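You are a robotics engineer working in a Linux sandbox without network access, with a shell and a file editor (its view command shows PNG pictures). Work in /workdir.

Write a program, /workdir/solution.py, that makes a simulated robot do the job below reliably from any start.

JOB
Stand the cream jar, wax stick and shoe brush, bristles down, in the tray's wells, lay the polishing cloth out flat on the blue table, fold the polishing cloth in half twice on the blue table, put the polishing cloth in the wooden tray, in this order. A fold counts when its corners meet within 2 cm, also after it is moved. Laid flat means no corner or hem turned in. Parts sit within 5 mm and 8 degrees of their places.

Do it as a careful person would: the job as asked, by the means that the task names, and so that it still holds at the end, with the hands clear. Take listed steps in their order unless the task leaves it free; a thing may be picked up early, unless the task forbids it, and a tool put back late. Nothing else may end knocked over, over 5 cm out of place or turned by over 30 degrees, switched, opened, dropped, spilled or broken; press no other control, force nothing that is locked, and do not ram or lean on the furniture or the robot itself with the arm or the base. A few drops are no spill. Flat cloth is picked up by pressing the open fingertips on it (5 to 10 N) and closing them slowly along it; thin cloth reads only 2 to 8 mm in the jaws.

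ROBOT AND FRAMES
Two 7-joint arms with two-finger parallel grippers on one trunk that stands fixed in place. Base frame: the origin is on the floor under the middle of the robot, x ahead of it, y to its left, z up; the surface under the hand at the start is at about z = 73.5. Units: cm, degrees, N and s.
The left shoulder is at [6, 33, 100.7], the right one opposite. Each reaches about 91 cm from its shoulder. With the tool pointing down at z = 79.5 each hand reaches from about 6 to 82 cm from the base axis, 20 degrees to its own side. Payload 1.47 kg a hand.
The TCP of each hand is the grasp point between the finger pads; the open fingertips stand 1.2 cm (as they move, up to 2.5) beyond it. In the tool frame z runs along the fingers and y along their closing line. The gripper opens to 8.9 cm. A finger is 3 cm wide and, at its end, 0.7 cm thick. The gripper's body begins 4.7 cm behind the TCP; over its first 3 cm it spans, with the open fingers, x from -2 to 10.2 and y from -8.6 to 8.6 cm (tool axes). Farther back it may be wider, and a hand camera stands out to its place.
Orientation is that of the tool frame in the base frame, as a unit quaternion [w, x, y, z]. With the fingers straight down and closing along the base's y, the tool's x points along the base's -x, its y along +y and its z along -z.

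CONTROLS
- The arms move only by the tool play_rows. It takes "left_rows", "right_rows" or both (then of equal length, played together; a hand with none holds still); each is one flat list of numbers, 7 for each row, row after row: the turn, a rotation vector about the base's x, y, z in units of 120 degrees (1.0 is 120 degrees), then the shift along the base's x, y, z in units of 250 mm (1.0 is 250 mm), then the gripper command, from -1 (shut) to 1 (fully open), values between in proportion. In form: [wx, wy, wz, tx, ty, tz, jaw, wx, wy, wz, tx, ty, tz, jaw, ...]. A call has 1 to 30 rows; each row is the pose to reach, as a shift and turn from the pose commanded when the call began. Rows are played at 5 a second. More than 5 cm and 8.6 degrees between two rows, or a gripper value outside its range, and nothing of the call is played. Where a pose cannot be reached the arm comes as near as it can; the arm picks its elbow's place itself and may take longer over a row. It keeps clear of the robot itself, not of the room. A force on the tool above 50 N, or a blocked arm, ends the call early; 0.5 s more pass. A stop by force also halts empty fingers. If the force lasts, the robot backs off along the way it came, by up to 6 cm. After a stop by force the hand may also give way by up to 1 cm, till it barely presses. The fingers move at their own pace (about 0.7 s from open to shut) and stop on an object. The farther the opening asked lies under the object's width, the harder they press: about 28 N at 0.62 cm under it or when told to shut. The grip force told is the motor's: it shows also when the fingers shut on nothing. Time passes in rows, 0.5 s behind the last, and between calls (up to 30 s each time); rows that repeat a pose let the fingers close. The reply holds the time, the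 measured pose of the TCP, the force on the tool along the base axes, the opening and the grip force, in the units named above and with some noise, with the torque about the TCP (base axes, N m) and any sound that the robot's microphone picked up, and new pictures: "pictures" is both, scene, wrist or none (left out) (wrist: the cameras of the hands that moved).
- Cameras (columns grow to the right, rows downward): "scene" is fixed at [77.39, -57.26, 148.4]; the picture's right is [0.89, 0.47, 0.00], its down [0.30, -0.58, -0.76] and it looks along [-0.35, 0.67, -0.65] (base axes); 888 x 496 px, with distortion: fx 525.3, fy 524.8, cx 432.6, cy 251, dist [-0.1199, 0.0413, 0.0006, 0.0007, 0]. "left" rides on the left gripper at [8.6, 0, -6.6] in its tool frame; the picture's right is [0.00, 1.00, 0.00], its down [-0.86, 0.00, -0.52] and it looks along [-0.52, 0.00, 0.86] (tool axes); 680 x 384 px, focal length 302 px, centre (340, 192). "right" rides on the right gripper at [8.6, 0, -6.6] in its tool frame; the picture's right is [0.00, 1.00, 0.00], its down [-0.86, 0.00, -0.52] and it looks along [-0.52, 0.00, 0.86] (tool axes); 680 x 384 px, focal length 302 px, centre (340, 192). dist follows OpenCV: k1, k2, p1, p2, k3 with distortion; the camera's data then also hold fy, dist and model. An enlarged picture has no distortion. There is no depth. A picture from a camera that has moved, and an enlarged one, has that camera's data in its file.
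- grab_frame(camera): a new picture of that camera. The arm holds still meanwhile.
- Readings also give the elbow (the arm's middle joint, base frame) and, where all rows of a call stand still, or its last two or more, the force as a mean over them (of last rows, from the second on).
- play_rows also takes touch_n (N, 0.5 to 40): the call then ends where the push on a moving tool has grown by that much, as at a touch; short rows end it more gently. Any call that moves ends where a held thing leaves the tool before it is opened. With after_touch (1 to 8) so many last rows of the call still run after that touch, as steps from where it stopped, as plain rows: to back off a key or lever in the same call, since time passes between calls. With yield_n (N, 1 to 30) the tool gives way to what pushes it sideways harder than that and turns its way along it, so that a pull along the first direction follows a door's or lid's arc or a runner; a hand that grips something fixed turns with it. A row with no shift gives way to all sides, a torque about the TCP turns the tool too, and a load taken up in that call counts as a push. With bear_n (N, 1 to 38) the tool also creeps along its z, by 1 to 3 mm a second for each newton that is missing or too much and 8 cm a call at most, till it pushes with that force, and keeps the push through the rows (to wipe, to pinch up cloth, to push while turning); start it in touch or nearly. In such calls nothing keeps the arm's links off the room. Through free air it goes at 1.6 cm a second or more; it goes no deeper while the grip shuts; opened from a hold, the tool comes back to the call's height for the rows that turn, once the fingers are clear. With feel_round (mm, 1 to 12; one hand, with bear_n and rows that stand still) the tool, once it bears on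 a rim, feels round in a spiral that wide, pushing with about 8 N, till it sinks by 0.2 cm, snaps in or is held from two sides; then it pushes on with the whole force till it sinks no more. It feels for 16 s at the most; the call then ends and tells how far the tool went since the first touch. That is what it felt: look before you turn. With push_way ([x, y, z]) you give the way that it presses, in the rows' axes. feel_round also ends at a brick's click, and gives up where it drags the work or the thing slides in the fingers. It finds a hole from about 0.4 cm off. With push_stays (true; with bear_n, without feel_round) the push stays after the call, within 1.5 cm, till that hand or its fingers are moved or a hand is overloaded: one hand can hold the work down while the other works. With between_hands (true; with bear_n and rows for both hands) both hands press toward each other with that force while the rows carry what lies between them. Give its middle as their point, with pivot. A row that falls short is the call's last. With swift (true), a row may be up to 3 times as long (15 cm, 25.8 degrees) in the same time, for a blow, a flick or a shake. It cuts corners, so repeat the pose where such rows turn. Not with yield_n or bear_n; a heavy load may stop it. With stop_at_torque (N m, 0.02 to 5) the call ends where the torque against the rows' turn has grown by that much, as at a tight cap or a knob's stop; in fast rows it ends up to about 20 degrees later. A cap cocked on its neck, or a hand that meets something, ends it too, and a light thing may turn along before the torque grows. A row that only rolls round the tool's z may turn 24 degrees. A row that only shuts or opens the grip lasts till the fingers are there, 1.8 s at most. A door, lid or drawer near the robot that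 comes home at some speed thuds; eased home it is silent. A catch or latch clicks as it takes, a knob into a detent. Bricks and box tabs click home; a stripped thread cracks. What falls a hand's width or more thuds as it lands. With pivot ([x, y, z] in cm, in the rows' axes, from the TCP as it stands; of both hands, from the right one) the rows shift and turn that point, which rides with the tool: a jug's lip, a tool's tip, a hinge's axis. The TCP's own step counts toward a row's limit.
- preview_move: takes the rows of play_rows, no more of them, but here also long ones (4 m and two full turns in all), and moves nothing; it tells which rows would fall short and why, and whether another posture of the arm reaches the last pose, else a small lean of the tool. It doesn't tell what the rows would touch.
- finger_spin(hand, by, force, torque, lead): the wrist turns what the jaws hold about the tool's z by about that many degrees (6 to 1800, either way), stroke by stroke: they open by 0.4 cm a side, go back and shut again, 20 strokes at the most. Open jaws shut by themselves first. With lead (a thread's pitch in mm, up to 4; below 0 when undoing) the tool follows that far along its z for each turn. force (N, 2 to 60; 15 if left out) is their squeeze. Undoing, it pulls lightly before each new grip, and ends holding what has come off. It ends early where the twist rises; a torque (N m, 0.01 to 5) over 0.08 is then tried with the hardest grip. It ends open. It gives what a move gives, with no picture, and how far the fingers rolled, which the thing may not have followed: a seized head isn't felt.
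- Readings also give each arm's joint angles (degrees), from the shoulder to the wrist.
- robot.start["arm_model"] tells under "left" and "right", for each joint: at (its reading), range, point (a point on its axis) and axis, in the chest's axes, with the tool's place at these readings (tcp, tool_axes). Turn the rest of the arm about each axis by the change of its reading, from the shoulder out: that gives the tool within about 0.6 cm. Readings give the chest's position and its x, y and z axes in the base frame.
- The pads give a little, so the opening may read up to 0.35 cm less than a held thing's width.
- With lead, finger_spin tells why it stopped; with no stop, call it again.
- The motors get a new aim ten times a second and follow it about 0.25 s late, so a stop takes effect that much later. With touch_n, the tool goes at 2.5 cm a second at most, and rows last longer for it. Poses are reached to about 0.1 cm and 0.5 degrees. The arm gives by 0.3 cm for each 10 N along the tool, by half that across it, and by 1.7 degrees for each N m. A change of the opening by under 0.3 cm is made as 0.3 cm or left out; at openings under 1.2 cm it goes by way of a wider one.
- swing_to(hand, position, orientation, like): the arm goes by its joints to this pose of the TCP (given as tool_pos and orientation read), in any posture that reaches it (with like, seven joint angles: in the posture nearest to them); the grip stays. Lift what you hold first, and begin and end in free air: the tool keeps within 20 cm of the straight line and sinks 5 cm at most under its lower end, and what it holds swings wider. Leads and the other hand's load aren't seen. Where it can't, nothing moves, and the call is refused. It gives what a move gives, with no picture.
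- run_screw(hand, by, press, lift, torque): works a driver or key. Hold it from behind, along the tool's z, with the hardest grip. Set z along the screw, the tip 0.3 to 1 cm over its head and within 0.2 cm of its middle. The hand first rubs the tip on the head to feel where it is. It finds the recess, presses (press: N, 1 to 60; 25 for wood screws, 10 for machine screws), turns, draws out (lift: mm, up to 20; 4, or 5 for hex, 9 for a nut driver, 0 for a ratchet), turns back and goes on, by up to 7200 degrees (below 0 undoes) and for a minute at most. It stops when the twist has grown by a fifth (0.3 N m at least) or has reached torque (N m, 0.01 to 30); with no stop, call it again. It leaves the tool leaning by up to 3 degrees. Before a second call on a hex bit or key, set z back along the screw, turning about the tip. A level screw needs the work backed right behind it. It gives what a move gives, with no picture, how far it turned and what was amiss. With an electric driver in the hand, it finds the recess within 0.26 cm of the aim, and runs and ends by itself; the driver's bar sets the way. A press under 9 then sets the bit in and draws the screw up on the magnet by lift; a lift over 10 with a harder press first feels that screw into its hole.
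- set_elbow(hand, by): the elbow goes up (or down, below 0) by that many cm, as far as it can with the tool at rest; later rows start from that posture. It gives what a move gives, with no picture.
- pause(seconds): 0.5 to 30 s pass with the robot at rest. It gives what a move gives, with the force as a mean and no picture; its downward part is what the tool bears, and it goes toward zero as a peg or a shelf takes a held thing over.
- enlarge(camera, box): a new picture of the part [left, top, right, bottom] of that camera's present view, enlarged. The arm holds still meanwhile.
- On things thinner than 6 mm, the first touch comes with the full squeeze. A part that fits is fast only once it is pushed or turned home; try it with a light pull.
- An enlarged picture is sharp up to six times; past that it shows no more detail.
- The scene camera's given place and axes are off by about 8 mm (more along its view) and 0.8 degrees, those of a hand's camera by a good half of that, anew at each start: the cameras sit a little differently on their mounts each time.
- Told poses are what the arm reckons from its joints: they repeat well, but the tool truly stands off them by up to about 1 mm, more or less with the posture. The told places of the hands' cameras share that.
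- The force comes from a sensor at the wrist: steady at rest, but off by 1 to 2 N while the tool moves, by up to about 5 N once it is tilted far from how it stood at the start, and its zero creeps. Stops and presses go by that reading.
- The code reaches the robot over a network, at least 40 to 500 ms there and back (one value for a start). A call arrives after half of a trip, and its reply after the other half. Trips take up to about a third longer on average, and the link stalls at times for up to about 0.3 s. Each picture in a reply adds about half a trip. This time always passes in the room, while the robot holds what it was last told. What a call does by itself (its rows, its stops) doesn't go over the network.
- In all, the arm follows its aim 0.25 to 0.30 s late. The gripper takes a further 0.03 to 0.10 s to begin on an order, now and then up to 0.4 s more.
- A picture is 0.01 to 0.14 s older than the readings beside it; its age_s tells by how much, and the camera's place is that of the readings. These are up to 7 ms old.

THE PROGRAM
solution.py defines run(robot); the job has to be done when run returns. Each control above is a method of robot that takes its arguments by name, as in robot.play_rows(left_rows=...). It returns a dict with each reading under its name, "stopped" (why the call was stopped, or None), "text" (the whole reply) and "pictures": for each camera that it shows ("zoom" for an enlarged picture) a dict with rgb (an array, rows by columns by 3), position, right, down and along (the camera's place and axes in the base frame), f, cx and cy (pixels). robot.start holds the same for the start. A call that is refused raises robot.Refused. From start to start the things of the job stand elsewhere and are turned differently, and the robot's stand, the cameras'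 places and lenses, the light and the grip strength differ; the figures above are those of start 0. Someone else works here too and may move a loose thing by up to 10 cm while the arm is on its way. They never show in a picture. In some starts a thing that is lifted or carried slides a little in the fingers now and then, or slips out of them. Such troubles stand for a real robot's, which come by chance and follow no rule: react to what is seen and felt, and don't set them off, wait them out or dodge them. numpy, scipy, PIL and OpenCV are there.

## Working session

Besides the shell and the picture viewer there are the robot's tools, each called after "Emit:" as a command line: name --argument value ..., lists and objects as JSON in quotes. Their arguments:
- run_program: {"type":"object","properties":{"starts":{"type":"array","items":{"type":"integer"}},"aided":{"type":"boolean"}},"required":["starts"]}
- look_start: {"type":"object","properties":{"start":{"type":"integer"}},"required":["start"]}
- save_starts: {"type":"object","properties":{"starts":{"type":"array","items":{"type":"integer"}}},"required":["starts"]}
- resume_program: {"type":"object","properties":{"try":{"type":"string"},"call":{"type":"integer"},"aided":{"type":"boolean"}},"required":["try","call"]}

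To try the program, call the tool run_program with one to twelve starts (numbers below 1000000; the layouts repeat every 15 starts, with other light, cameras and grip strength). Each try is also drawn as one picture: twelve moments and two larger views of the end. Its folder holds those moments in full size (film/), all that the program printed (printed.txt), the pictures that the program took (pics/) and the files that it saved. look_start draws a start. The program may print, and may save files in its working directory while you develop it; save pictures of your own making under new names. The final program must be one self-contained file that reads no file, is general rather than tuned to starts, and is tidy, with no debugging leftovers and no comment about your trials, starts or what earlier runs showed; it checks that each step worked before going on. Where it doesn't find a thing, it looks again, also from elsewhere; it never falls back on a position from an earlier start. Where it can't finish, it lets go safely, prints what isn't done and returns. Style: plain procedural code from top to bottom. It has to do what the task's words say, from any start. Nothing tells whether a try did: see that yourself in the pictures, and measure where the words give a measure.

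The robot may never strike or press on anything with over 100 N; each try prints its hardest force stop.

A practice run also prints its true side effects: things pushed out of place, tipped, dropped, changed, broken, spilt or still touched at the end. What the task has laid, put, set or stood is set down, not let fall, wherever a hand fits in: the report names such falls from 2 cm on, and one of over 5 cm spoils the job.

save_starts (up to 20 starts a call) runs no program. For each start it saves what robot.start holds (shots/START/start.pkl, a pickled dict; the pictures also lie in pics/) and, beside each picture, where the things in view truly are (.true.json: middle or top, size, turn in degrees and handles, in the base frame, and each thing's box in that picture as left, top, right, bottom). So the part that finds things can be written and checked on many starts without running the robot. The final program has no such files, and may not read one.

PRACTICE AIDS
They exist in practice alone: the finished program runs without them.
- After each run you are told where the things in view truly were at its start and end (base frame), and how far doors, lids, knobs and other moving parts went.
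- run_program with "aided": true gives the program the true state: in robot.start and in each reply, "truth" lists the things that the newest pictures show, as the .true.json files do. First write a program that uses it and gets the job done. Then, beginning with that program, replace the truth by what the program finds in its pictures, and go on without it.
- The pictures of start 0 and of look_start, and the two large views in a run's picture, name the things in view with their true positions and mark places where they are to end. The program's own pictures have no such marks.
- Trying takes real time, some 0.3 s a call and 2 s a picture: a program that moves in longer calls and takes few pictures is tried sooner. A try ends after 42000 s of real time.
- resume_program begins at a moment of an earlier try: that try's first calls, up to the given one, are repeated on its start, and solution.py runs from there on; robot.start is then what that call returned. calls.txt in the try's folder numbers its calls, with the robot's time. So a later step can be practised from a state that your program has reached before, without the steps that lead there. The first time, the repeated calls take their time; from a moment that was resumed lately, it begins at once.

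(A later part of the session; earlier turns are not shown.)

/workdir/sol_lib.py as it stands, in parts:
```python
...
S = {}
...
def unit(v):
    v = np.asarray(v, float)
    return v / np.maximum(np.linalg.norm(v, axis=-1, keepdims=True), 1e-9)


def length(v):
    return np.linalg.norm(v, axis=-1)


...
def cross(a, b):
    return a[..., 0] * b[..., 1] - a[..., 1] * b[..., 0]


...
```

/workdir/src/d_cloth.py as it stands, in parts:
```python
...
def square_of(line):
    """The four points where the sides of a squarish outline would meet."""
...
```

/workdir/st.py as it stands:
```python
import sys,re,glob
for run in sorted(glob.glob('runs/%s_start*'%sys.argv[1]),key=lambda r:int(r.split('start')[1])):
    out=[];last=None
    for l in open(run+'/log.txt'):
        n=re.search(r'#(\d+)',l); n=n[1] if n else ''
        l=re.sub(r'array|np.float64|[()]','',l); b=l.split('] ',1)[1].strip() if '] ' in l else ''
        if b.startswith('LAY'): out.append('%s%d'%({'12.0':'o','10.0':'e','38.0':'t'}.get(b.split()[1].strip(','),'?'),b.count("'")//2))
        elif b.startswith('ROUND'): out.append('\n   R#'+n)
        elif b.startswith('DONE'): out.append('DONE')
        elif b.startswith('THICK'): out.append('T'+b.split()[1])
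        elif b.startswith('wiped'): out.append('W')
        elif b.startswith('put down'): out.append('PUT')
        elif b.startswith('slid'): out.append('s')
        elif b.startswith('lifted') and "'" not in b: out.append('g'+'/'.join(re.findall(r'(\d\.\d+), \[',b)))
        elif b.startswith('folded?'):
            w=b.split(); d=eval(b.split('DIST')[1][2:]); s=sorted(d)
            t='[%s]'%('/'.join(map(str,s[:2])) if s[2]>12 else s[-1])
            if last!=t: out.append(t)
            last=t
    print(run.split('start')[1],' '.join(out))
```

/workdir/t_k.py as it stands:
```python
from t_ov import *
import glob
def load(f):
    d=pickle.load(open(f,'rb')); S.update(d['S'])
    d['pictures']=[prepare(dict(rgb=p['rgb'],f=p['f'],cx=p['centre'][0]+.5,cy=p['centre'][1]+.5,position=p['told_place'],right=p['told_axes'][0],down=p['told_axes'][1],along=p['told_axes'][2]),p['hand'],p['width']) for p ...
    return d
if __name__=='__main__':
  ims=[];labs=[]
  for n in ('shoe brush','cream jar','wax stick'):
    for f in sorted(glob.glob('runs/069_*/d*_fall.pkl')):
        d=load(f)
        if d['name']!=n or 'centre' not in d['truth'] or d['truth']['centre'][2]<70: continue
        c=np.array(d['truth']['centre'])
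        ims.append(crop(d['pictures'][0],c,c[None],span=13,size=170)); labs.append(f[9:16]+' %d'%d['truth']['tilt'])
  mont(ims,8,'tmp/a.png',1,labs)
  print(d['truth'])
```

View /workdir/tmp/a.png

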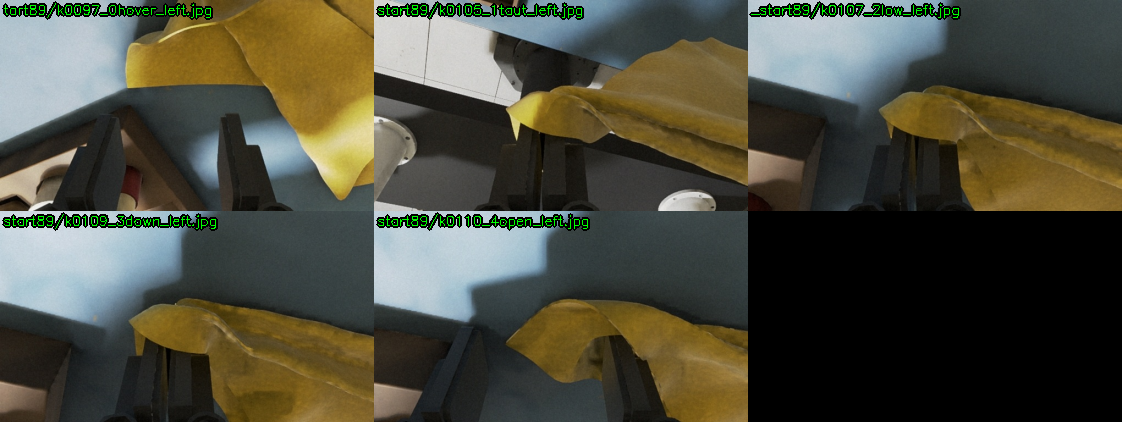

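```bash
cd /workdir && cat src/f_fold.py; python3 f2.py 087; python3 f2.py 086
```

```text
# ---------------------------------------------------------------- folding and stowing
# Both hands carry a crease or an end of the cloth, and lay it down with that part leading.
# Stations: how far the fingertips are short of the goal, how high, and their tilt.

FIRST_FOLD = [(21.5, 17.0, 0.0), (21.5, 13.8, 0.0), (11.5, 11.8, 14.0), (8.0, 9.8, 20.0), (5.0, 6.8, 26.0),
              (2.0, 2.5, 32.0), (0.0, 1.2, 32.0)]
LIFT_END = [(0.5, 5.0, 0.0), (2.0, 12.5, 0.0), (-3.0, 12.5, 0.0)]
SECOND_FOLD = [(12.0, 12.5, 0.0), (8.0, 10.7, 12.0), (4.0, 7.3, 22.0), (1.1, 3.6, 22.0), (0.0, 1.4, 22.0)]
LIFT_SQUARE = [(-2.0, 6.0, 0.0), (-7.0, 13.0, 0.0), (-9.0, 21.0, 0.0)]
INTO_BAY = [(14.0, 21.0, 0.0), (14.0, 15.0, 0.0), (13.0, 12.5, 4.0), (8.0, 8.0, 11.0), (2.5, 3.6, 18.0),
            (0.0, 2.2, 18.0)]
HANDS_APART, SLIDE_WIDTH, EDGE_WIDTH, OVERHANG, BITE = 11.4, 8.0, 4.5, 1.35, 2.35
EDGE_TILTS = (32.0, 26.0, 19.0)
# The outer layer has the longer way round the second crease; these two make up for that.
CREASE_SKEW, OVERLAP = 1.0, 0.2


def midlines(corners):
    middles = (corners + np.roll(corners, 1, 0)) / 2
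    return sorted([middles[[0, 2]], middles[[1, 3]]], key=lambda ends: length(ends[0] - ends[1]))


def near_and_far(line, forward=0.0):
    """The middles of the folded cloth's two ends that follow each other most nearly in this direction."""
    short, long = midlines(box_of(line))
    axes = [long] if length(long[0] - long[1]) > 0.75 * CLOTH_SIZE else [short, long]
    return max((ends[::k] for ends in axes for k in (1, -1)), key=lambda ends: unit(ends[1] - ends[0]) @ way(forward))


def is_folded(line, times):
    """Whether this is the outline of the cloth folded in half so many times, edge on edge."""
    if line is None or not times:
        return line is not None and is_flat(line, 0.6)
    short, long = (length(a - b) for a, b in midlines(box_of(line)))
    note('folded?', times, short, long, area(line), dists()); zooms(line)  #DBG
    if times == 1:
        return 13.8 < short < 15.9 and 28.5 < long < 31.4 and area(line) > 395
    return 12.5 < short and long < 16.6 and area(line) > 165


def is_neat(line, times, leeway):
    """Whether the cloth is folded so many times, with no layer that both cameras see further astray than this."""
    limits = ((0.0, leeway), (90.0, leeway), (45.0, 0.73 * leeway), (135.0, 0.73 * leeway))
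    note('neat?', leeway, line is not None and [[int(shows_inner_edge(p, line, *limit)) for limit in limits] for p in [close_up(hand, line) for hand in HANDS]])  #DBG
    return is_folded(line, times) and not all(any(shows_inner_edge(picture, line, *limit) for limit in limits)
                                              for picture in [close_up(hand, line) for hand in HANDS])
def zooms(line):  #DBG
    if S.get('zoomed') == S['calls']: return  #DBG
    Z = []  #DBG
    for p in S['pictures']:  #DBG
        u = project(p, np.c_[line, np.full(len(line), S['z'] + 0.5)]); a, b = np.maximum(u.min(0) - 12, 0), np.minimum(u.max(0) + 12, [679, 383])  #DBG
        try: Z.append(S['robot'].enlarge(camera=p['hand'], box=[int(v) for v in (*a, *b)])['pictures']['zoom'])  #DBG
        except S['robot'].Refused: pass  #DBG
    S['zoomed'] = S['calls']; dump('see', pictures=S['pictures'], line=line, truth=cloth_truth(), zooms=[dict(z) for z in Z])  #DBG
def dists():  #DBG
    c = np.array(cloth_truth()[0]) if cloth_truth() else np.zeros((4, 3))  #DBG
    return 'DIST', [round(float(length(c[i] - c[j])), 1) for i, j in ((0, 1), (1, 2), (2, 3), (3, 0), (0, 2), (1, 3))]  #DBG


def laying_paths(stations, goal, forward, gap, headings):
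    """The hands' paths when they lay what they hold at the goal, the left hand lying across from the right one."""
    across = way(forward + 90.0) * np.sign(way(forward)[0])
    return {hand: [tip_pose(hand, goal - back * way(forward) + SIDE[hand] * gap / 2 * across, height,
                            headings[hand], -tilt * way(forward)) for back, height, tilt in stations]
            for hand in HANDS}


def facing(turn=0.0):
    """Headings at which the hands stand closest together, with their cameras outward."""
    return {hand: turn + SIDE[hand] * 90.0 for hand in HANDS}


def carry_cloth(paths, step):
    """Take the held cloth along these paths; tells whether both hands still hold it."""
    if move(paths, step=step, settle=2) or min(map(opening, HANDS)) < EMPTY:
        put_cloth_down(HANDS)
        return False
    snap('carried'); note(dists())  #DBG
    return True


def draw_off(forward):
    """Open the tilted fingers, draw them out from under the cloth and bring the hands up and apart."""
    set_jaws(dict.fromkeys(HANDS, 2.5), wait=1)
    paths = {hand: [reaching(hand, *shifted(pose_now(hand), np.append(3.5 * way(forward), 1.0)), spare=0.3)]
             for hand in HANDS}
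    move(paths, step=0.8, settle=0)
    for hand in HANDS:
        apart = np.append(5.0 * unit(tcp(hand) - tcp(OTHER[hand]))[:2], 0.0)
        clear = reaching(hand, *shifted(paths[hand][0], np.append(way(forward), 5.0)))
        paths[hand] = [clear, reaching(hand, clear[0] + apart + 4.0 * UP, clear[1])]
    move(paths, step=2.0, settle=0)


def first_fold(line):
    """Pinch the flat cloth at both ends of a midline, lift it till the halves hang together and lay them down."""
    forward, goal = 65.0, np.array([S["edge"] + 22.0, lane() + 6.0])
    corners = line[cdist(square_of(line), line).argmin(1)]
    creases = [(nearest_turn(forward + 90.0 - angle_of(a - b), 0.0), (a + b) / 2, length(a - b) - 4.0)
               for ends in midlines(corners) for a, b in (ends, ends[::-1])]
    for turn, middle, gap in sorted(creases, key=lambda crease: abs(crease[0])):
        heading = forward - 90.0
        spots = {hand: middle + SIDE[hand] * gap / 2 * way(forward + 90.0 - turn - CREASE_SKEW) for hand in HANDS}
        grasps = {hand: pinch_pose(spot, heading - turn) for hand, spot in spots.items()}
        laying = laying_paths(FIRST_FOLD, goal, forward, gap, dict.fromkeys(HANDS, heading))
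        paths = {hand: [tip_pose(hand, spot, height, heading - turn) for height in (7.0, 17.0)] + laying[hand]
                 for hand, spot in spots.items()}
        if reachable({hand: [*approach(hand, hover_over(hand, own), 10.0), own, *paths[hand]]
                      for hand, own in grasps.items()}):
            break
    else:
        return
    if not hover(grasps, line, PINCH_WIDTH):
        return
    pinch(grasps, 0.45, (0.0, 0.0))
    if not all(ONE_LAYER <= opening(hand) < WEDGED for hand in HANDS):
        release(HANDS)
    elif carry_cloth({hand: own[:3] for hand, own in paths.items()}, 2.0) \
            and carry_cloth({hand: own[3:] for hand, own in paths.items()}, 1.5):
        draw_off(forward)


def edge_place():
    """Where the cloth's near end is seen to jut over the table's edge: as far between the arms as the tray allows."""
    return np.array([S["edge"] - OVERHANG - 0.5, np.clip(-3.0, lane() - 11.8, lane() + 11.8)])


def slide_to_edge(line, forward, nudge=None):
    """Press the fingertips on the middle of the folded cloth, and turn and slide it to the table's near edge.

    With a nudge it goes just so far along x.  Tells whether the cloth was there to be slid.
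    """
    near, far = near_and_far(line, forward)
    middle, goal, turn = (near + far) / 2, edge_place() + [length(far - near) / 2, 0.0], -angle_of(far - near)
    goal[0] = goal[0] if nudge is None else middle[0] + nudge
    press = pinch_pose(middle, outward("right", middle) - turn / 2, width=SLIDE_WIDTH)
    park("left")
    if not hover({"right": press}, line, SLIDE_WIDTH):
        return False
    come_down({"right": press})
    height = tcp("right")[2] - S["z"] - 0.2
    roomy = [middle[0], np.clip(middle[1], lane() - 7.0, lane() + 7.0)] if abs(turn) > 10 else middle
    go("right", *[pose(at_height(spot, height), press[1] + share * turn)
                  for spot, share in ((middle, 0.0), (roomy, 0.1), (roomy, 0.9), (goal, 1.0))], step=0.5, settle=2)
    note('slid', force("right"), nudge, turn)  #DBG
    go("right", raised("right", 8.0), step=1.0, settle=0)
    return True


def look_at_end(line):
    """Bring the hands over the cloth's jutting end; gives the point of that end under each, or None."""
    near, far = near_and_far(line)
    note('at edge?', near, far, angle_of(far - near), S["edge"], lane())  #DBG
    if (np.abs(near - edge_place()) > [0.9, 1.5]).any() or abs(angle_of(far - near)) > 3.5:
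        return None
    ys = {hand: near[1] + SIDE[hand] * HANDS_APART / 2 for hand in HANDS}
    travel({hand: edge_pose(hand, at_height((S["edge"] + 2.5, y), 5.0), 0.0, EDGE_WIDTH) for hand, y in ys.items()},
           dict.fromkeys(HANDS, EDGE_WIDTH), height=10.0)
    pictures = {hand: take_picture(hand) for hand in HANDS}
    dump('end', pictures=list(pictures.values()), line=line, truth=cloth_truth())  #DBG
    if has_moved(line, pictures["left"]):
        return None
    return {hand: np.array([edge_near(pictures[hand], near[0] + 0.5, y + np.arange(-1.5, 1.5, 0.1)), y])
            for hand, y in ys.items()}


def bring_to_edge(line, times, forward=0.0):
    """Slide the folded cloth till its end juts rightly over the edge; gives its outline and that end, or None."""
    for attempt in range(6):
        ends = None if forward else look_at_end(line)
        nudge = ends and S["edge"] - OVERHANG - np.mean([end[0] for end in ends.values()])
        note('ends', ends, nudge)  #DBG
        if ends and abs(nudge) < 0.2 + 0.05 * attempt:
            return line, ends
        forward = 0.0 if slide_to_edge(line, forward, nudge) else forward
        line = see_cloth()
        if not is_folded(line, times):
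            break
    return None


def edge_pose(hand, tip, tilt, width):
    """The pose with the inner fingertip resting on this point and, by the tilt, the outer one lower down."""
    turned = SIDE[hand] * 90.0, (tilt, 0.0)
    return pose(tip - tool_axes(*turned) @ [0.0, SIDE[hand] * width / 2, tip_length(width)], *turned)


def roll_jaws(tips, stages):
    """Take each hand's jaws through its stages of tilt and opening, with the inner fingertip at rest."""
    rows = {}
    for hand, own in stages.items():
        steps = np.vstack([np.linspace(a, b, 6)[1:] for a, b in zip(own, own[1:])] + [own[-1]] * 2)
        rows[hand] = rows_to(hand, [edge_pose(hand, tips[hand], *step) for step in steps], steps[:, 1])
        S["width"][hand] = own[-1][1]
    play(rows)


def edge_tilt(hand, tip):
    """The steepest tilt that the arm manages over this point, so that its outer finger gets well under the cloth."""
    return next((tilt for tilt in EDGE_TILTS[:-1] if reachable({hand: [edge_pose(hand, tip, tilt + 2.0, EDGE_WIDTH)]})),
                EDGE_TILTS[-1])


def leaves_layer(hand, tip):
    """Whether the hand's camera shows cloth still jutting out beside the jaws that have lifted its end."""
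    picture = take_picture(hand)
    beside = map_points(tip[:2] - 3.0, tip[:2] + [-0.5 - opening(hand) / 2, 3.0], 0.05, 0.0)
    yellow = sample(hues(picture)[1], project(picture, beside)) - S["cast"][hand][1]
    note('flap', hand, 0.05 ** 2 * np.sum(yellow > 0.4))  #DBG
    return 0.05 ** 2 * np.sum(yellow > 0.4) > 0.7


def take_at_edge(ends, least, most):
    """Pin the cloth inside the table's edge and roll its jutting end up into the jaws.

    Tells whether the jaws and the cameras then show all layers held; else it lets go.
    """
    tips = {hand: at_height((max(x + BITE, S["edge"] + 0.7), y), 0.0) for hand, (x, y) in ends.items()}
    tilts = {hand: edge_tilt(hand, tip) for hand, tip in tips.items()}
    grasps = {hand: edge_pose(hand, tips[hand], tilts[hand], EDGE_WIDTH) for hand in HANDS}
    if not move({hand: [shifted(own, 4.0 * UP)] for hand, own in grasps.items()}, step=1.0, settle=0):
        come_down(grasps)
    note('arms', tilts, *[(S['now'][h + '_joint angles'], S['now'][h + '_elbow']) for h in HANDS])  #DBG
    if all(length(tcp(hand) - own[0]) < 1.4 for hand, own in grasps.items()):
        tips = {hand: at_height(tips[hand], tcp(hand)[2] - grasps[hand][0][2]) for hand in HANDS}
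        roll_jaws(tips, {hand: [(tilts[hand], EDGE_WIDTH), (tilts[hand], tip[0] - ends[hand][0] - 0.25),
                                (0.0, tip[0] - S["edge"] + 0.3), (0.0, 0.0)] for hand, tip in tips.items()})
        note('closed', *[(opening(h), force(h), S['now'][h + '_grip_force']) for h in grasps])  #DBG
        move({hand: [shifted(pose_now(hand), 1.5 * UP)] for hand in HANDS}, step=0.5, settle=2)
        note('lifted', *[(opening(h), force(h), S['now'][h + '_grip_force']) for h in grasps])  #DBG
        dump('bit', pictures=[take_picture(h) for h in HANDS], truth=cloth_truth(), tips=tips)  #DBG
        if all(least[hand] <= opening(hand) < most and not leaves_layer(hand, tips[hand]) for hand in HANDS):
            return True
        roll_jaws(tips, dict.fromkeys(HANDS, [(0.0, 0.0), (0.0, 0.0), (0.0, EDGE_WIDTH)]))
    move({hand: [pose(at_height(tcp(hand), 9.0), SIDE[hand] * 90.0)] for hand in HANDS}, step=1.0, settle=0)
    return False


def take_end(line, times, forward=0.0):
    """Get all layers of the folded cloth's rear end into the jaws; gives its last outline and the place held, or None."""
    least, most = (((ONE_LAYER, TWO_LAYERS), FOUR_LAYERS), ((FOUR_LAYERS, 0.3), WEDGED))[times - 1]
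    for attempt in range(3):
        at_edge = is_folded(line, times) and bring_to_edge(line, times, 0.0 if attempt else forward)
        if not at_edge:
            break
        line, ends = at_edge
        if take_at_edge(ends, dict(zip(HANDS, least)), most):
            return line, sum(ends.values()) / 2 + [BITE, 0.0]
        line = see_cloth()
    return None


def end_paths(stations, goal, forward=0.0):
    """The paths of the hands that hold an end of the folded cloth."""
    return laying_paths(stations, goal, forward, HANDS_APART, facing(nearest_turn(forward, 0.0, 180.0)))


def far_end():
    """The middle of the held strip's far end, as it lies on the table; or None."""
    pictures = [take_picture(hand) for hand in HANDS]
    line = cloth_outline(pictures, 0.3)
    dump('far', pictures=pictures, line=line, truth=cloth_truth())  #DBG
    if line is None or not 12.0 < line[:, 0].max() - tcp("left")[0] < 20.0:
        return None
    short = line[:, 0].max() - line[:, 0]
    y = np.percentile(line[(short > 2.0) & (short < 6.0), 1], [25, 75]).mean()
    end = line[(short < 3.0) & (np.abs(line[:, 1] - y) < 6.0), 0]
    note('far end', np.median(end), y, cloth_truth())  #DBG
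    return np.array([np.median(end), y]) if len(end) else None


def second_fold(line, held):
    """Lift the strip's held end, see where its far end then lies and lay the one on the other; tells if it got there."""
    near, far = near_and_far(line)
    if not carry_cloth(end_paths(LIFT_END, held), 1.5):
        return False
    end = far_end()
    end = held + [19.0, 0.0] if end is None else end
    lying = angle_of(end - held)
    goal, forward = end - (BITE - OVERLAP) * way(lying), lying + angle_of(far - near)
    if not carry_cloth(end_paths(SECOND_FOLD, goal, forward), 1.2):
        return False
    set_jaws(dict.fromkeys(HANDS, 2.5), wait=1)
    for station, gap, step in (((-4.0, 1.1, 0.0), 0.0, 0.6), ((-4.0, 7.0, 0.0), 0.0, 2.0), ((0.0, 12.0, 0.0), 10.0, 3.0)):
        move(laying_paths([station], goal, forward, HANDS_APART + gap, facing(forward)), step=step, settle=0)
    return True


def into_bay(stations):
    return end_paths(stations, on_tray(BAY_MIDDLE + [-4.8, 0.0])[:2], S["tray"][2] + 180.0)


def stow(held):
    """Lift the folded cloth by its held end, see where the tray is and lay it in the bay; tells if it got there."""
    if not (carry_cloth(end_paths(LIFT_SQUARE, held), 2.0) and carry_cloth(into_bay(INTO_BAY[:1]), 2.0)):
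        return False
    pictures = [take_picture(hand) for hand in HANDS]
    dump('hang', pictures=pictures)  #DBG
    for picture in pictures:
        picture["clear"] &= ~ndimage.binary_dilation(colours(picture)["cloth"], iterations=6)
    refresh_tray(pictures)
    if not carry_cloth(into_bay(INTO_BAY), 1.5):
        return False
    set_jaws(dict.fromkeys(HANDS, 2.5), wait=1)
    move(into_bay([(-0.5, 1.9, 0.0)]), step=0.6, widths=dict.fromkeys(HANDS, EDGE_WIDTH))
    move(into_bay([(-0.5, 8.0, 0.0)]), step=1.0, settle=0)
    return True
087 75 #189 0.28/0.28 D1.0 | p1 [ 0.1 -0.3 -0.2] p3 [ 0.3 -0.6  0.1] p4 [-0.5 -0.7  0.5] | held p3 [-1.2 -0.7] p4 [-1.2 -0.4] | strip p4-p3 [0.  0.1] p2-est [-0.1 -6.9]
087 77 #203 0.24/0.27 D0.7 | p1 [-0.3  0.4 -0.2] p3 [-0.2  0.3  0.1] p4 [-0.6  0.   0.3] | held p3 [-1.7  0.2] p4 [-1.7  0.1] | strip p4-p3 [-1.  0.] p2-est [ 0.  -7.4]
087 78 #180 0.25/0.29 D0.9 | p1 [-0.5  0.  -0.1] p3 [0.3 0.1 0.2] p4 [-0.2  0.2  0.4] | held p3 [-1.3  0.1] p4 [-1.7  0. ] | strip p4-p3 [-0.7 -0.1] p2-est [-0.5 -7.3]
087 79 #365 0.24/0.27 D1.9 | p1 [ 0.8  0.1 -0.4] p3 [ 0.8 -0.4  0.2] p4 [-0.7  0.3  0.8] | held p3 [-1.1 -0.2] p4 [-1.5  0.2] | strip p4-p3 [0.9 0.3] p2-est [-0.9 -7.5]
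087 80 #233 0.27/0.31 D1.3 | p1 [ 0.8  0.2 -0.2] p3 [0.9 0.2 0. ] p4 [-0.3  0.   0.4] | held p3 [-0.8  0.2] p4 [-1.2  0.1] | strip p4-p3 [ 0.5 -0.4] p2-est [-0.9 -7.2]
087 82 #244 0.23/0.23 D1.6 | p1 [ 0.6  0.3 -0.1] p3 [0.5 0.1 0.2] p4 [-0.7  0.2  0.8] | held p3 [-1.4  0.2] p4 [-1.6  0.5] | strip p4-p3 [0.4 0.1] p2-est [-0.4 -7.3]
087 83 #275 0.29/0.26 D1.6 | p1 [0.5 0.8 0. ] p3 [ 0.4 -0.2  0.1] p4 [-0.9  0.3  0.7] | held p3 [-1.4  0.1] p4 [-1.6  0.6] | strip p4-p3 [0.6 0.2] p2-est [-0.5 -7.2]
087 83 #407 0.32/0.32 D0.9 | p1 [-0.2  0.  -0.2] p3 [-0.4 -0.2  0.3] p4 [-0.5  0.   0.6] | held p3 [-1.8 -0.2] p4 [-1.9  0. ] | strip p4-p3 [-0.2  0.4] p2-est [-0.1 -7.1]
087 84 #328 0.27/0.24 D2.2 | p1 [ 1.2  0.4 -0.2] p3 [ 1.2 -0.5  0.3] p4 [-0.7 -0.5  0.5] | held p3 [-0.8 -0.6] p4 [-1.5 -0.6] | strip p4-p3 [0.7 0. ] p2-est [-0.6 -7.2]
087 86 #251 0.29/0.29 D1.5 | p1 [ 0.4  0.2 -0.3] p3 [0.3 0.3 0. ] p4 [-0.7  0.1  0.7] | held p3 [-1.7  0.5] p4 [-1.9  0. ] | strip p4-p3 [ 0.2 -0.5] p2-est [-0.2 -7.8]
087 87 #209 0.28/0.28 D0.9 | p1 [-0.1  0.1 -0.2] p3 [-0.1  0.3  0.3] p4 [-0.4  0.3  0.6] | held p3 [-1.3  0.3] p4 [-1.3  0.3] | strip p4-p3 [-0.2  0. ] p2-est [ 0.2 -7.6]
087 88 #376 0.28/0.28 D0.8 | p1 [-0.4  0.  -0.2] p3 [0.1 0.1 0.1] p4 [-0.1  0.2  0.5] | held p3 [-1.7 -0.1] p4 [-1.9  0.1] | strip p4-p3 [-0.4  0.5] p2-est [-0.4 -7.4]
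087 89 #261 0.27/0.23 D1.3 | p1 [-0.6  0.2 -0.2] p3 [0.2 0.1 0.1] p4 [0.3 0.7 0.6] | held p3 [-1.4  0.1] p4 [-1.4  0.9] | strip p4-p3 [-0.2  0.6] p2-est [-0.4 -7.3]
086 60 #219 0.26/0.33 D0.9 | p1 [ 0.4  0.  -0.2] p3 [ 0.  -0.3  0.2] p4 [-0.2 -0.3  0.4] | held p3 [-1.2 -0.3] p4 [-1.3 -0.2] | strip p4-p3 [-0.5  0. ] p2-est [-0.3 -7. ]
086 61 #315 0.23/0.27 D1.0 | p1 [ 0.   0.  -0.2] p3 [0.2 0.1 0.5] p4 [-0.3  0.1  0.8] | held p3 [-1.5 -0.1] p4 [-1.6  0. ] | strip p4-p3 [-0.2  0.1] p2-est [-0.2 -7.3]
086 63 #208 0.32/0.28 D0.8 | p1 [-0.1  0.1 -0.4] p3 [0.1 0.  0.2] p4 [-0.3  0.3  0.3] | held p3 [-1.4  0. ] p4 [-1.6  0.2] | strip p4-p3 [-0.5  0.3] p2-est [-0.3 -7.3]
086 65 #217 0.3/0.27 D1.7 | p1 [ 0.2 -1.7 -0.1] p3 [ 0.3 -1.6  0. ] p4 [-0.3 -1.7  0.2] | held p3 [-1.3 -1.9] p4 [-1.4 -1.7] | strip p4-p3 [0.  0.1] p2-est [-0.3 -5.6]
086 67 #202 0.28/0.24 D0.5 | p1 [-0.2  0.1 -0.2] p3 [0.2 0.1 0.1] p4 [-0.2  0.1  0.3] | held p3 [-1.7  0.1] p4 [-1.9  0.1] | strip p4-p3 [-0.5  0.1] p2-est [-0.2 -7.2]
086 68 #297 0.29/0.29 D3.0 | p1 [ 0.4  0.  -0.4] p3 [-1.9  1.9  0.1] p4 [ 0.  -0.3  0.2] | held p3 [-1.9  2.2] p4 [-1.6 -0.3] | strip p4-p3 [-0.7 -2.1] p2-est [-0.2 -7.3]
086 68 #618 0.29/0.24 D2.2 | p1 [ 0.6  0.6 -0.6] p3 [-1.4  0.   0.1] p4 [ 0.8 -0.1  0.2] | held p3 [-1.7 -0.1] p4 [-1.  -0.3] | strip p4-p3 [-0.6 -0.1] p2-est [-0.5 -7.2]
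086 68 #937 0.29/0.32 D1.2 | p1 [-0.3 -0.1 -0.2] p3 [-0.6 -0.4  0.7] p4 [-0.9 -0.3  0.8] | held p3 [-1.8 -0.3] p4 [-1.9 -0.2] | strip p4-p3 [-0.1  0.4] p2-est [ 0.8 -6.9]
086 70 #236 0.24/0.29 D0.6 | p1 [-0.3  0.1 -0.1] p3 [0.2 0.1 0.3] p4 [-0.1  0.1  0.5] | held p3 [-1.5  0.1] p4 [-1.6  0. ] | strip p4-p3 [-0.1  0.1] p2-est [-0.3 -7.5]
086 71 #263 0.27/0.24 D1.6 | p1 [ 0.1  0.  -0.3] p3 [ 0.5 -0.1  0.4] p4 [-1.1 -0.2  0.5] | held p3 [-1.4  0. ] p4 [-1.9 -0.2] | strip p4-p3 [ 0.4 -0.4] p2-est [ 0.1 -7.1]
086 71 #410 0.27/0.27 D0.7 | p1 [ 0.2 -0.1 -0.2] p3 [ 0.4 -0.1  0.2] p4 [-0.1 -0.2  0.4] | held p3 [-1.3 -0.2] p4 [-1.4 -0.3] | strip p4-p3 [-0.2 -0.1] p2-est [-0.5 -7.1]
086 72 #181 0.33/0.23 D1.3 | p1 [ 0.2  0.6 -0.6] p3 [0.8 0.4 0.3] p4 [-0.5  0.6  0.4] | held p3 [-1.3  0.4] p4 [-1.5  1. ] | strip p4-p3 [0.4 0.2] p2-est [-0.6 -7.5]
086 72 #346 0.33/0.29 D1.3 | p1 [-0.3 -0.3  0.1] p3 [ 0.4 -0.3  0.2] p4 [-0.8 -0.2  0.7] | held p3 [-1.4 -0.4] p4 [-1.7  0.1] | strip p4-p3 [0.2 0.3] p2-est [-0.2 -6.9]
086 72 #1429 0.23/0.23 D1.8 | p1 [-0.3 -1.2  0. ] p3 [-0.3 -1.3  0.1] p4 [-1.1 -1.4  0.5] | held p3 [-1.9 -1.1] p4 [-2.2 -1.4] | strip p4-p3 [ 0.  -0.1] p2-est [ 0.4 -6. ]
086 73 #373 0.24/0.32 D1.0 | p1 [-0.6  0.   0. ] p3 [-0.5 -0.7  0.5] p4 [-0.6 -0.2  0.7] | held p3 [-1.8 -0.6] p4 [-1.9 -0.2] | strip p4-p3 [-0.8  0.8] p2-est [ 0.2 -6.9]
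086 74 #263 0.23/0.31 D1.6 | p1 [ 0.7  0.  -0.4] p3 [ 0.8 -0.2  0.2] p4 [-0.5 -0.2  0.6] | held p3 [-1.1 -0.2] p4 [-1.4  0. ] | strip p4-p3 [0.5 0. ] p2-est [-0.7 -7. ]
086 81 #254 0.23/0.23 D0.6 | p1 [-0.4  0.1 -0.1] p3 [ 0.1 -0.1  0.2] p4 [-0.2  0.2  0.4] | held p3 [-1.5 -0.2] p4 [-1.5  0.1] | strip p4-p3 [-0.1  0.3] p2-est [-0.2 -7.2]
```

```bash
cd /workdir && cat f2.py; cat f1.py; python3 f1.py 087; python3 st.py 087
```

```text
import sys,re,glob,ast,numpy as np
np.set_printoptions(precision=1,suppress=True,linewidth=220)
def corners(b):
    m=re.search(r'\[\[.*?\]\]',b); return np.array(ast.literal_eval(m[0])) if m else None
for pat in sys.argv[1:]:
  for run in sorted(glob.glob('runs/%s_start*'%pat),key=lambda r:int(r.split('start')[1])):
    look=None;st=0
    for l in open(run+'/log.txt'):
        l=re.sub(r'array|np.float64|[()]','',l); b=l.split('] ',1)[1].strip() if '] ' in l else ''
        n=re.search(r'#(\d+)',l)
        if b.startswith('lifted') and "'" not in b: g='/'.join(re.findall(r'(\d\.\d+), \[',b))
        if b.startswith('far end'): st=1; strip=look; far=corners(b); est=[float(v) for v in b.split()[2:4]]
        elif b.startswith('snap carried') and st==1: car=corners(b); st=2
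        elif b.startswith('LOOK'):
            look=corners(b)
            if st==2 and look is not None and strip is not None:
                o=np.argsort(strip[:,0]); nr=o[:2][np.argsort(look[o[:2],2])]; fr=o[2:][np.argsort(strip[o[2:],2])]
                ref=look[fr[1]]
                d=max(np.linalg.norm(look[i]-look[j]) for i in range(4) for j in range(4))
                print(run[5:8],run.split('start')[1],n[0],g,'D%.1f'%d,'| p1',(look[fr[0]]-ref),'p3',(look[nr[0]]-ref),'p4',(look[nr[1]]-ref),'| held p3',(car[nr[0]]-car[fr[1]])[:2] if car is not None else '','p4',(car[nr[1]]-car[fr[1]])[:2] if car is not None else '','| strip p4-p3',(strip[nr[1]]-strip[nr[0]])[:2],'p2-est',(ref[:2]-est))
            st=0
import sys,re,glob
for pat in sys.argv[1:]:
  for run in sorted(glob.glob('runs/%s_start*'%pat),key=lambda r:int(r.split('start')[1])):
    out=[];flat=None
    for l in open(run+'/log.txt'):
        l=re.sub(r'array|np.float64|[()]','',l); b=l.split('] ',1)[1].strip() if '] ' in l else ''
        if b.startswith('flat?'): flat=l.split(']')[0][1:]
        if b.startswith('folded?') and flat:
            d=sorted(eval(b.split('DIST')[1][2:])); out.append('%s/%s%s'%(d[0],d[1],' @'+flat if d[1]>1.5 else '')); flat=None
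    print(run[5:],' | '.join(out))
087_start75 0.2/0.8
087_start77 0.7/1.0
087_start78 0.5/0.9
087_start79 1.0/1.0
087_start80 0.8/1.1
087_start82 0.4/0.9
087_start83 0.5/1.7 @490/1350 #222 | 0.2/0.5
087_start84 0.7/1.3
087_start86 0.7/0.7
087_start87 0.3/0.7
087_start88 0.5/0.7
087_start89 0.6/0.9
75 
   R#80 o1 e2 t2 [0.2/0.8] s [0.3/0.7] g0.28/0.28 [1.0] s [1.1] g0.48/0.45 [1.3] DONE
77 
   R#75 o1 e2 t2 e2 [0.7/1.0] s [0.5/1.1] g0.24/0.27 [0.7] s [1.0] s [0.9] g0.41/0.41 [0.8] DONE
78 
   R#86 e2 t2 [0.5/0.9] s g0.25/0.29 [0.9] s [0.7] s g0.44/0.4 [0.6] DONE
79 
   R#76 e2 e2 e2 e2 t2 e2 t2 W e2 e2 t2 W e2 [1.0/1.0] s [1.0/1.3] g0.24/0.27 [1.9] s [2.1] g0.39/0.39 [2.0] DONE
80 
   R#121 e2 t2 e2 [0.8/1.1] s [0.7/1.4] g0.27/0.31 [1.3] s [1.6] s g0.43/0.43 [1.4] DONE
82 
   R#76 e2 o1 e2 t2 e2 t2 [0.4/0.9] s [0.4/0.8] g0.23/0.23 [1.6] s [1.8] s [1.6] g0.43/0.43 DONE
83 
   R#91 o1 e2 e2 e2 t2 e2 t2 [0.5/1.7] s [0.7/1.8] g0.29/0.26 [1.6] 
   R#279 o1 e2 t2 e2 [0.2/0.5] s [0.3/0.7] g0.32/0.32 [0.9] s [1.2] s g0.35/0.38 s [1.3] g0.38/0.38 [1.0] DONE
84 
   R#76 e2 e2 e2 e2 e2 e2 t2 e2 W e2 [0.7/1.3] s g0.27/0.24 [2.2] s [2.3] g0.41/0.51 [1.8] DONE
86 
   R#79 e2 e2 e2 e2 t2 e2 [0.7/0.7] s [0.7/1.0] g0.29/0.29 [1.5] s [1.7] s g0.51/0.44 [1.0] DONE
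87 
   R#81 o1 e2 e2 t2 [0.3/0.7] s [0.2/0.9] g0.28/0.28 [0.9] s [1.0] s g0.4/0.4 [0.8] DONE
88 
   R#75 e2 e2 e2 e2 e2 e2 e2 e2 t2 e2 t2 e2 e2 [0.5/0.7] s [0.6/0.7] g0.28/0.28 [0.8] s [0.7] s g0.44/0.4 [0.8] DONE
89 
   R#76 o1 e2 e2 e2 e2 t2 e2 [0.6/0.9] s [0.5/0.9] g0.27/0.23 [1.3] s [1.1] s g0.46/0.46 DONE
```

```bash
cd /workdir && for v in 082 085 086 087; do grep -h "^CREASE_SKEW\|CREASE_SKEW" old/src$v/f_fold.py | head -1; done; cat > f3.py <<'E'
import sys,re,glob,ast,numpy as np
np.set_printoptions(precision=1,suppress=True,linewidth=220)
def corners(b):
    m=re.search(r'\[\[.*?\]\]',b); return np.array(ast.literal_eval(m[0])) if m else None
n_=np.linalg.norm
rows=[]
for pat in sys.argv[1:]:
  for run in sorted(glob.glob('runs/%s_start*'%pat),key=lambda r:int(r.split('start')[1])):
    look=None;st=0
    for l in open(run+'/log.txt'):
        l=re.sub(r'array|np.float64|[()]','',l); b=l.split('] ',1)[1].strip() if '] ' in l else ''
        if b.startswith('flat?'): flat=look; st=1; snaps=[]
        elif b.startswith('LAY'): st=0
        elif b.startswith('snap carried') and st==1: snaps.append(corners(b))
        elif b.startswith('LOOK'):
            look=corners(b)
            if st==1 and len(snaps)==2 and look is not None and flat is not None:
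                ax=np.array([np.cos(np.radians(-25)),np.sin(np.radians(-25)),0])
                o=np.argsort(look@ax); nr=o[:2][np.argsort(look[o[:2],2])]; fr=o[2:][np.argsort(look[o[2:],2])]
                ax=(look[fr].mean(0)-look[nr].mean(0)); ax/=n_(ax); ay=np.cross([0,0,1],ax)
                dn=look[nr[0]]-look[nr[1]]; df=look[fr[0]]-look[fr[1]]
                dg=n_(flat[nr[0]]-flat[fr[1]])-n_(flat[nr[1]]-flat[fr[0]])
                h=snaps[0]
                hs=((h[nr[0]]-h[nr[1]])@ax,(h[fr[0]]-h[fr[1]])@ax) if h is not None else (np.nan,np.nan)
                rows.append((run[5:8],run.split('start')[1],'ABCD'[nr[0]]+'ABCD'[nr[1]],nr[0]%2,dn@ax,df@ax,dn@ay,df@ay,dg,*hs))
            st=0
for par in (0,1):
  for r in rows:
    if r[3]==par and r[0]>='086': print(*r[:3],*['%5.1f'%v for v in r[4:]])
  for b in sorted({r[0] for r in rows}):
    a=np.array([r[4:] for r in rows if r[3]==par and r[0]==b and abs(r[4])<3 and abs(r[5])<3])
    if len(a): print('  mean',b,len(a),np.round(np.nanmean(a,0),2).tolist(),'sd',np.nanstd(a,0))
E
python3 f3.py 080 082 085 086 087
```

```text
CREASE_SKEW, OVERLAP = 0.5, 0.25
CREASE_SKEW, OVERLAP = 1.0, 0.2
086 60 AD  -0.6   0.5  -0.0   0.0  -0.4  -0.7   0.6
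086 61 AD  -0.3  -0.0   0.1   0.1   0.4  -0.4  -0.3
086 63 AB  -0.5  -0.1   0.4   0.0   0.4  -0.5  -0.1
086 67 AB  -0.5  -0.4   0.1   0.1   1.0  -0.5  -0.6
086 68 AD  -0.2  -0.1   0.4   0.0   0.1  -0.4  -0.3
086 70 AD  -0.2  -0.3   0.1   0.2   0.5  -0.4  -0.6
086 71 AB  -0.2   0.5  -0.2  -0.3  -0.7  -0.5   0.5
086 72 AB  -0.0  -0.6  -0.1  -1.5   2.2  -0.2  -1.4
086 73 AD  -0.7  -0.7   0.9  -0.1   0.9  -0.8  -0.8
086 81 AB  -0.1  -0.3   0.4   0.2   0.6  -0.2  -0.8
087 77 CD  -1.0  -0.3  -0.0   0.6   2.1  -0.9  -1.2
087 78 AB  -0.8  -0.5  -0.2   0.1   1.1  -0.9  -0.5
087 83 AD  -0.3  -0.2   0.4   0.1   0.4  -0.3  -0.2
087 84 CB  -0.7   1.1   0.1   0.6  -0.8  -1.2   1.3
087 87 AD  -0.3   0.0   0.1   0.2   0.2  -0.3   0.1
087 88 AD  -0.5  -0.4   0.5   0.1   0.9  -0.2  -0.8
087 89 AB  -0.3  -0.6   0.7   0.1   1.3  -0.7  -0.9
  mean 080 10 [-0.52, -0.17, 0.08, 0.17, 0.13, -0.66, -0.18] sd [0.6 0.5 0.6 0.5 0.3 0.5 0.4]
  mean 082 7 [-0.75, -0.09, -0.17, -0.35, 0.63, -0.66, -0.17] sd [0.5 0.4 0.6 1.1 0.5 0.4 0.5]
  mean 086 10 [-0.33, -0.16, 0.2, -0.13, 0.5, -0.46, -0.38] sd [0.2 0.4 0.3 0.5 0.7 0.2 0.6]
  mean 087 7 [-0.56, -0.11, 0.25, 0.27, 0.73, -0.66, -0.29] sd [0.3 0.5 0.3 0.2 0.8 0.4 0.8]
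086 65 BC   0.1   0.5   0.1  -2.2  -1.2   0.2   2.8
086 68 BC   0.7   0.6   2.1   0.4  -1.6   1.1   0.8
086 68 DC   0.6   1.1   0.1   0.3  -1.2   0.8   1.3
086 71 BC   0.4   0.1  -0.3   0.2  -0.1   0.3   0.2
086 72 BA   0.3   0.0   0.3   0.4  -0.0   0.6   0.3
086 72 DC   0.3  -0.4   0.3  -0.4  -0.1   0.5  -0.5
086 74 BC   0.4   0.6  -0.0   0.1  -0.8   0.4   0.8
087 75 BC   0.0   0.7   0.1   0.1  -0.5   0.2   0.8
087 79 BC   0.7   0.9   0.2   0.3  -1.6   0.9   0.9
087 80 BC   0.5   0.7  -0.3   0.2  -0.6   0.8   0.4
087 82 BC   0.4   0.6   0.1   0.5  -0.7   0.7   1.0
087 83 BA   0.5   0.8   0.1   0.8  -0.6   0.8   1.1
087 86 BC   0.0   0.5  -0.3   0.3  -0.6   0.2   0.4
  mean 080 14 [0.64, 0.38, 0.31, 0.57, -0.57, 0.59, 0.52] sd [0.5 0.8 0.5 1.5 0.8 0.3 0.8]
  mean 082 5 [0.43, 0.11, 0.13, 0.29, -0.19, 0.4, 0.24] sd [0.3 0.5 0.2 0.3 0.6 0.5 0.6]
  mean 086 7 [0.41, 0.38, 0.37, -0.18, -0.71, 0.56, 0.81] sd [0.2 0.4 0.7 0.9 0.6 0.3 1. ]
  mean 087 6 [0.36, 0.7, -0.02, 0.38, -0.75, 0.59, 0.76] sd [0.2 0.1 0.2 0.2 0.4 0.3 0.3]
```

```bash
cd /workdir && cat > t_dg.py <<'E'
from t_k import *
R=[]
for f in sorted(glob.glob('runs/08*/d*_flat.pkl')):
    d=pickle.load(open(f,'rb')); S.update(d['S'])
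    if d['truth'] is None: continue
    line=d['line']; T=np.array(d['truth'][0])[:,:2]
    c=line[cdist(square_of(line), line).argmin(1)]
    c=c[cdist(T,c).argmin(1)]; q=square_of(line); q=q[cdist(T,q).argmin(1)]
    dg=lambda c: length(c[0]-c[2])-length(c[1]-c[3])
    m=cv2.moments(np.float32(line)); C=np.array([[m['mu20'],m['mu11']],[m['mu11'],m['mu02']]])/m['m00']
    u,v=unit(T[0]-T[2]),unit(T[1]-T[3])
    R.append((dg(T),dg(c),dg(q),(u@C@u-v@C@v)/3.5))
R=np.array(R); print(len(R),(R>0).mean(0),R.mean(0),R.std(0)); print(np.corrcoef(R.T))
E
python3 t_dg.py; grep -n "def square_of" -A22 src/d_cloth.py; grep -n "def is_flat" -A22 src/d_cloth.py
```

```text
70 [0.89 0.91 0.89 0.89] [0.63 0.62 0.77 0.65] [0.59 0.52 0.61 0.56]
[[1.   0.91 0.76 0.81]
 [0.91 1.   0.86 0.9 ]
 [0.76 0.86 1.   0.93]
 [0.81 0.9  0.93 1.  ]]
77:def square_of(line):
78-    """The four points where the sides of a squarish outline would meet."""
79-    tips = []
80-    for corner in box_of(line):
81-        ahead = np.roll(line, -np.argmin(length(line - corner)), 0)
82-        (a, u), (b, v) = [(side[12:27].mean(0), unit(side[35:50].mean(0) - side[12:27].mean(0)))
83-                          for side in (ahead, ahead[::-1])]
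84-        tips.append(a + u * cross(b - a, v) / max(cross(u, v), 0.2))
85-    return np.array(tips)
86-
87-
88-def is_flat(line, slack):
89-    """Whether this is the outline of the whole cloth with nothing turned in, give or take the slack."""
90-    if area(line) < (CLOTH_SIZE - 1.1 - slack / 2) ** 2:
91-        return False
92-    tips = square_of(line)
93-    sides, apart = length(tips - np.roll(tips, 1, 0)), cdist(outline(tips, 0.2)[0], line)
94-    note('flat?', slack, area(line), sides, apart.min(0).max(), apart.min(1).max(), cdist(tips, line).min(1))  #DBG
95-    return sides.min() > CLOTH_SIZE - 1.8 - slack and max(apart.min(0).max(), apart.min(1).max()) < 0.85 + slack
96-
97-
98-def stuck_corner(line):
99-    """The place where the cloth, otherwise flat, has the very tip of a corner tucked in; or None."""
88:def is_flat(line, slack):
89-    """Whether this is the outline of the whole cloth with nothing turned in, give or take the slack."""
90-    if area(line) < (CLOTH_SIZE - 1.1 - slack / 2) ** 2:
91-        return False
92-    tips = square_of(line)
93-    sides, apart = length(tips - np.roll(tips, 1, 0)), cdist(outline(tips, 0.2)[0], line)
94-    note('flat?', slack, area(line), sides, apart.min(0).max(), apart.min(1).max(), cdist(tips, line).min(1))  #DBG
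95-    return sides.min() > CLOTH_SIZE - 1.8 - slack and max(apart.min(0).max(), apart.min(1).max()) < 0.85 + slack
96-
97-
98-def stuck_corner(line):
99-    """The place where the cloth, otherwise flat, has the very tip of a corner tucked in; or None."""
100-    if not is_flat(line, 2.0 if area(line) > (CLOTH_SIZE - 1.4) ** 2 else 1.0):
101-        return None
102-    gaps = cdist(square_of(line), line)
103-    worst = gaps[gaps.min(1).argmax()]
104-    return line[worst.argmin()] if worst.min() > 0.75 else None
105-
106-
107-def close_up(hand, line):
108-    """An enlarged picture of the cloth from this hand's camera."""
109-    picture = take_picture(hand)
110-    pixels = project(picture, np.c_[line, np.full(len(line), S["z"] + 0.5)])
```

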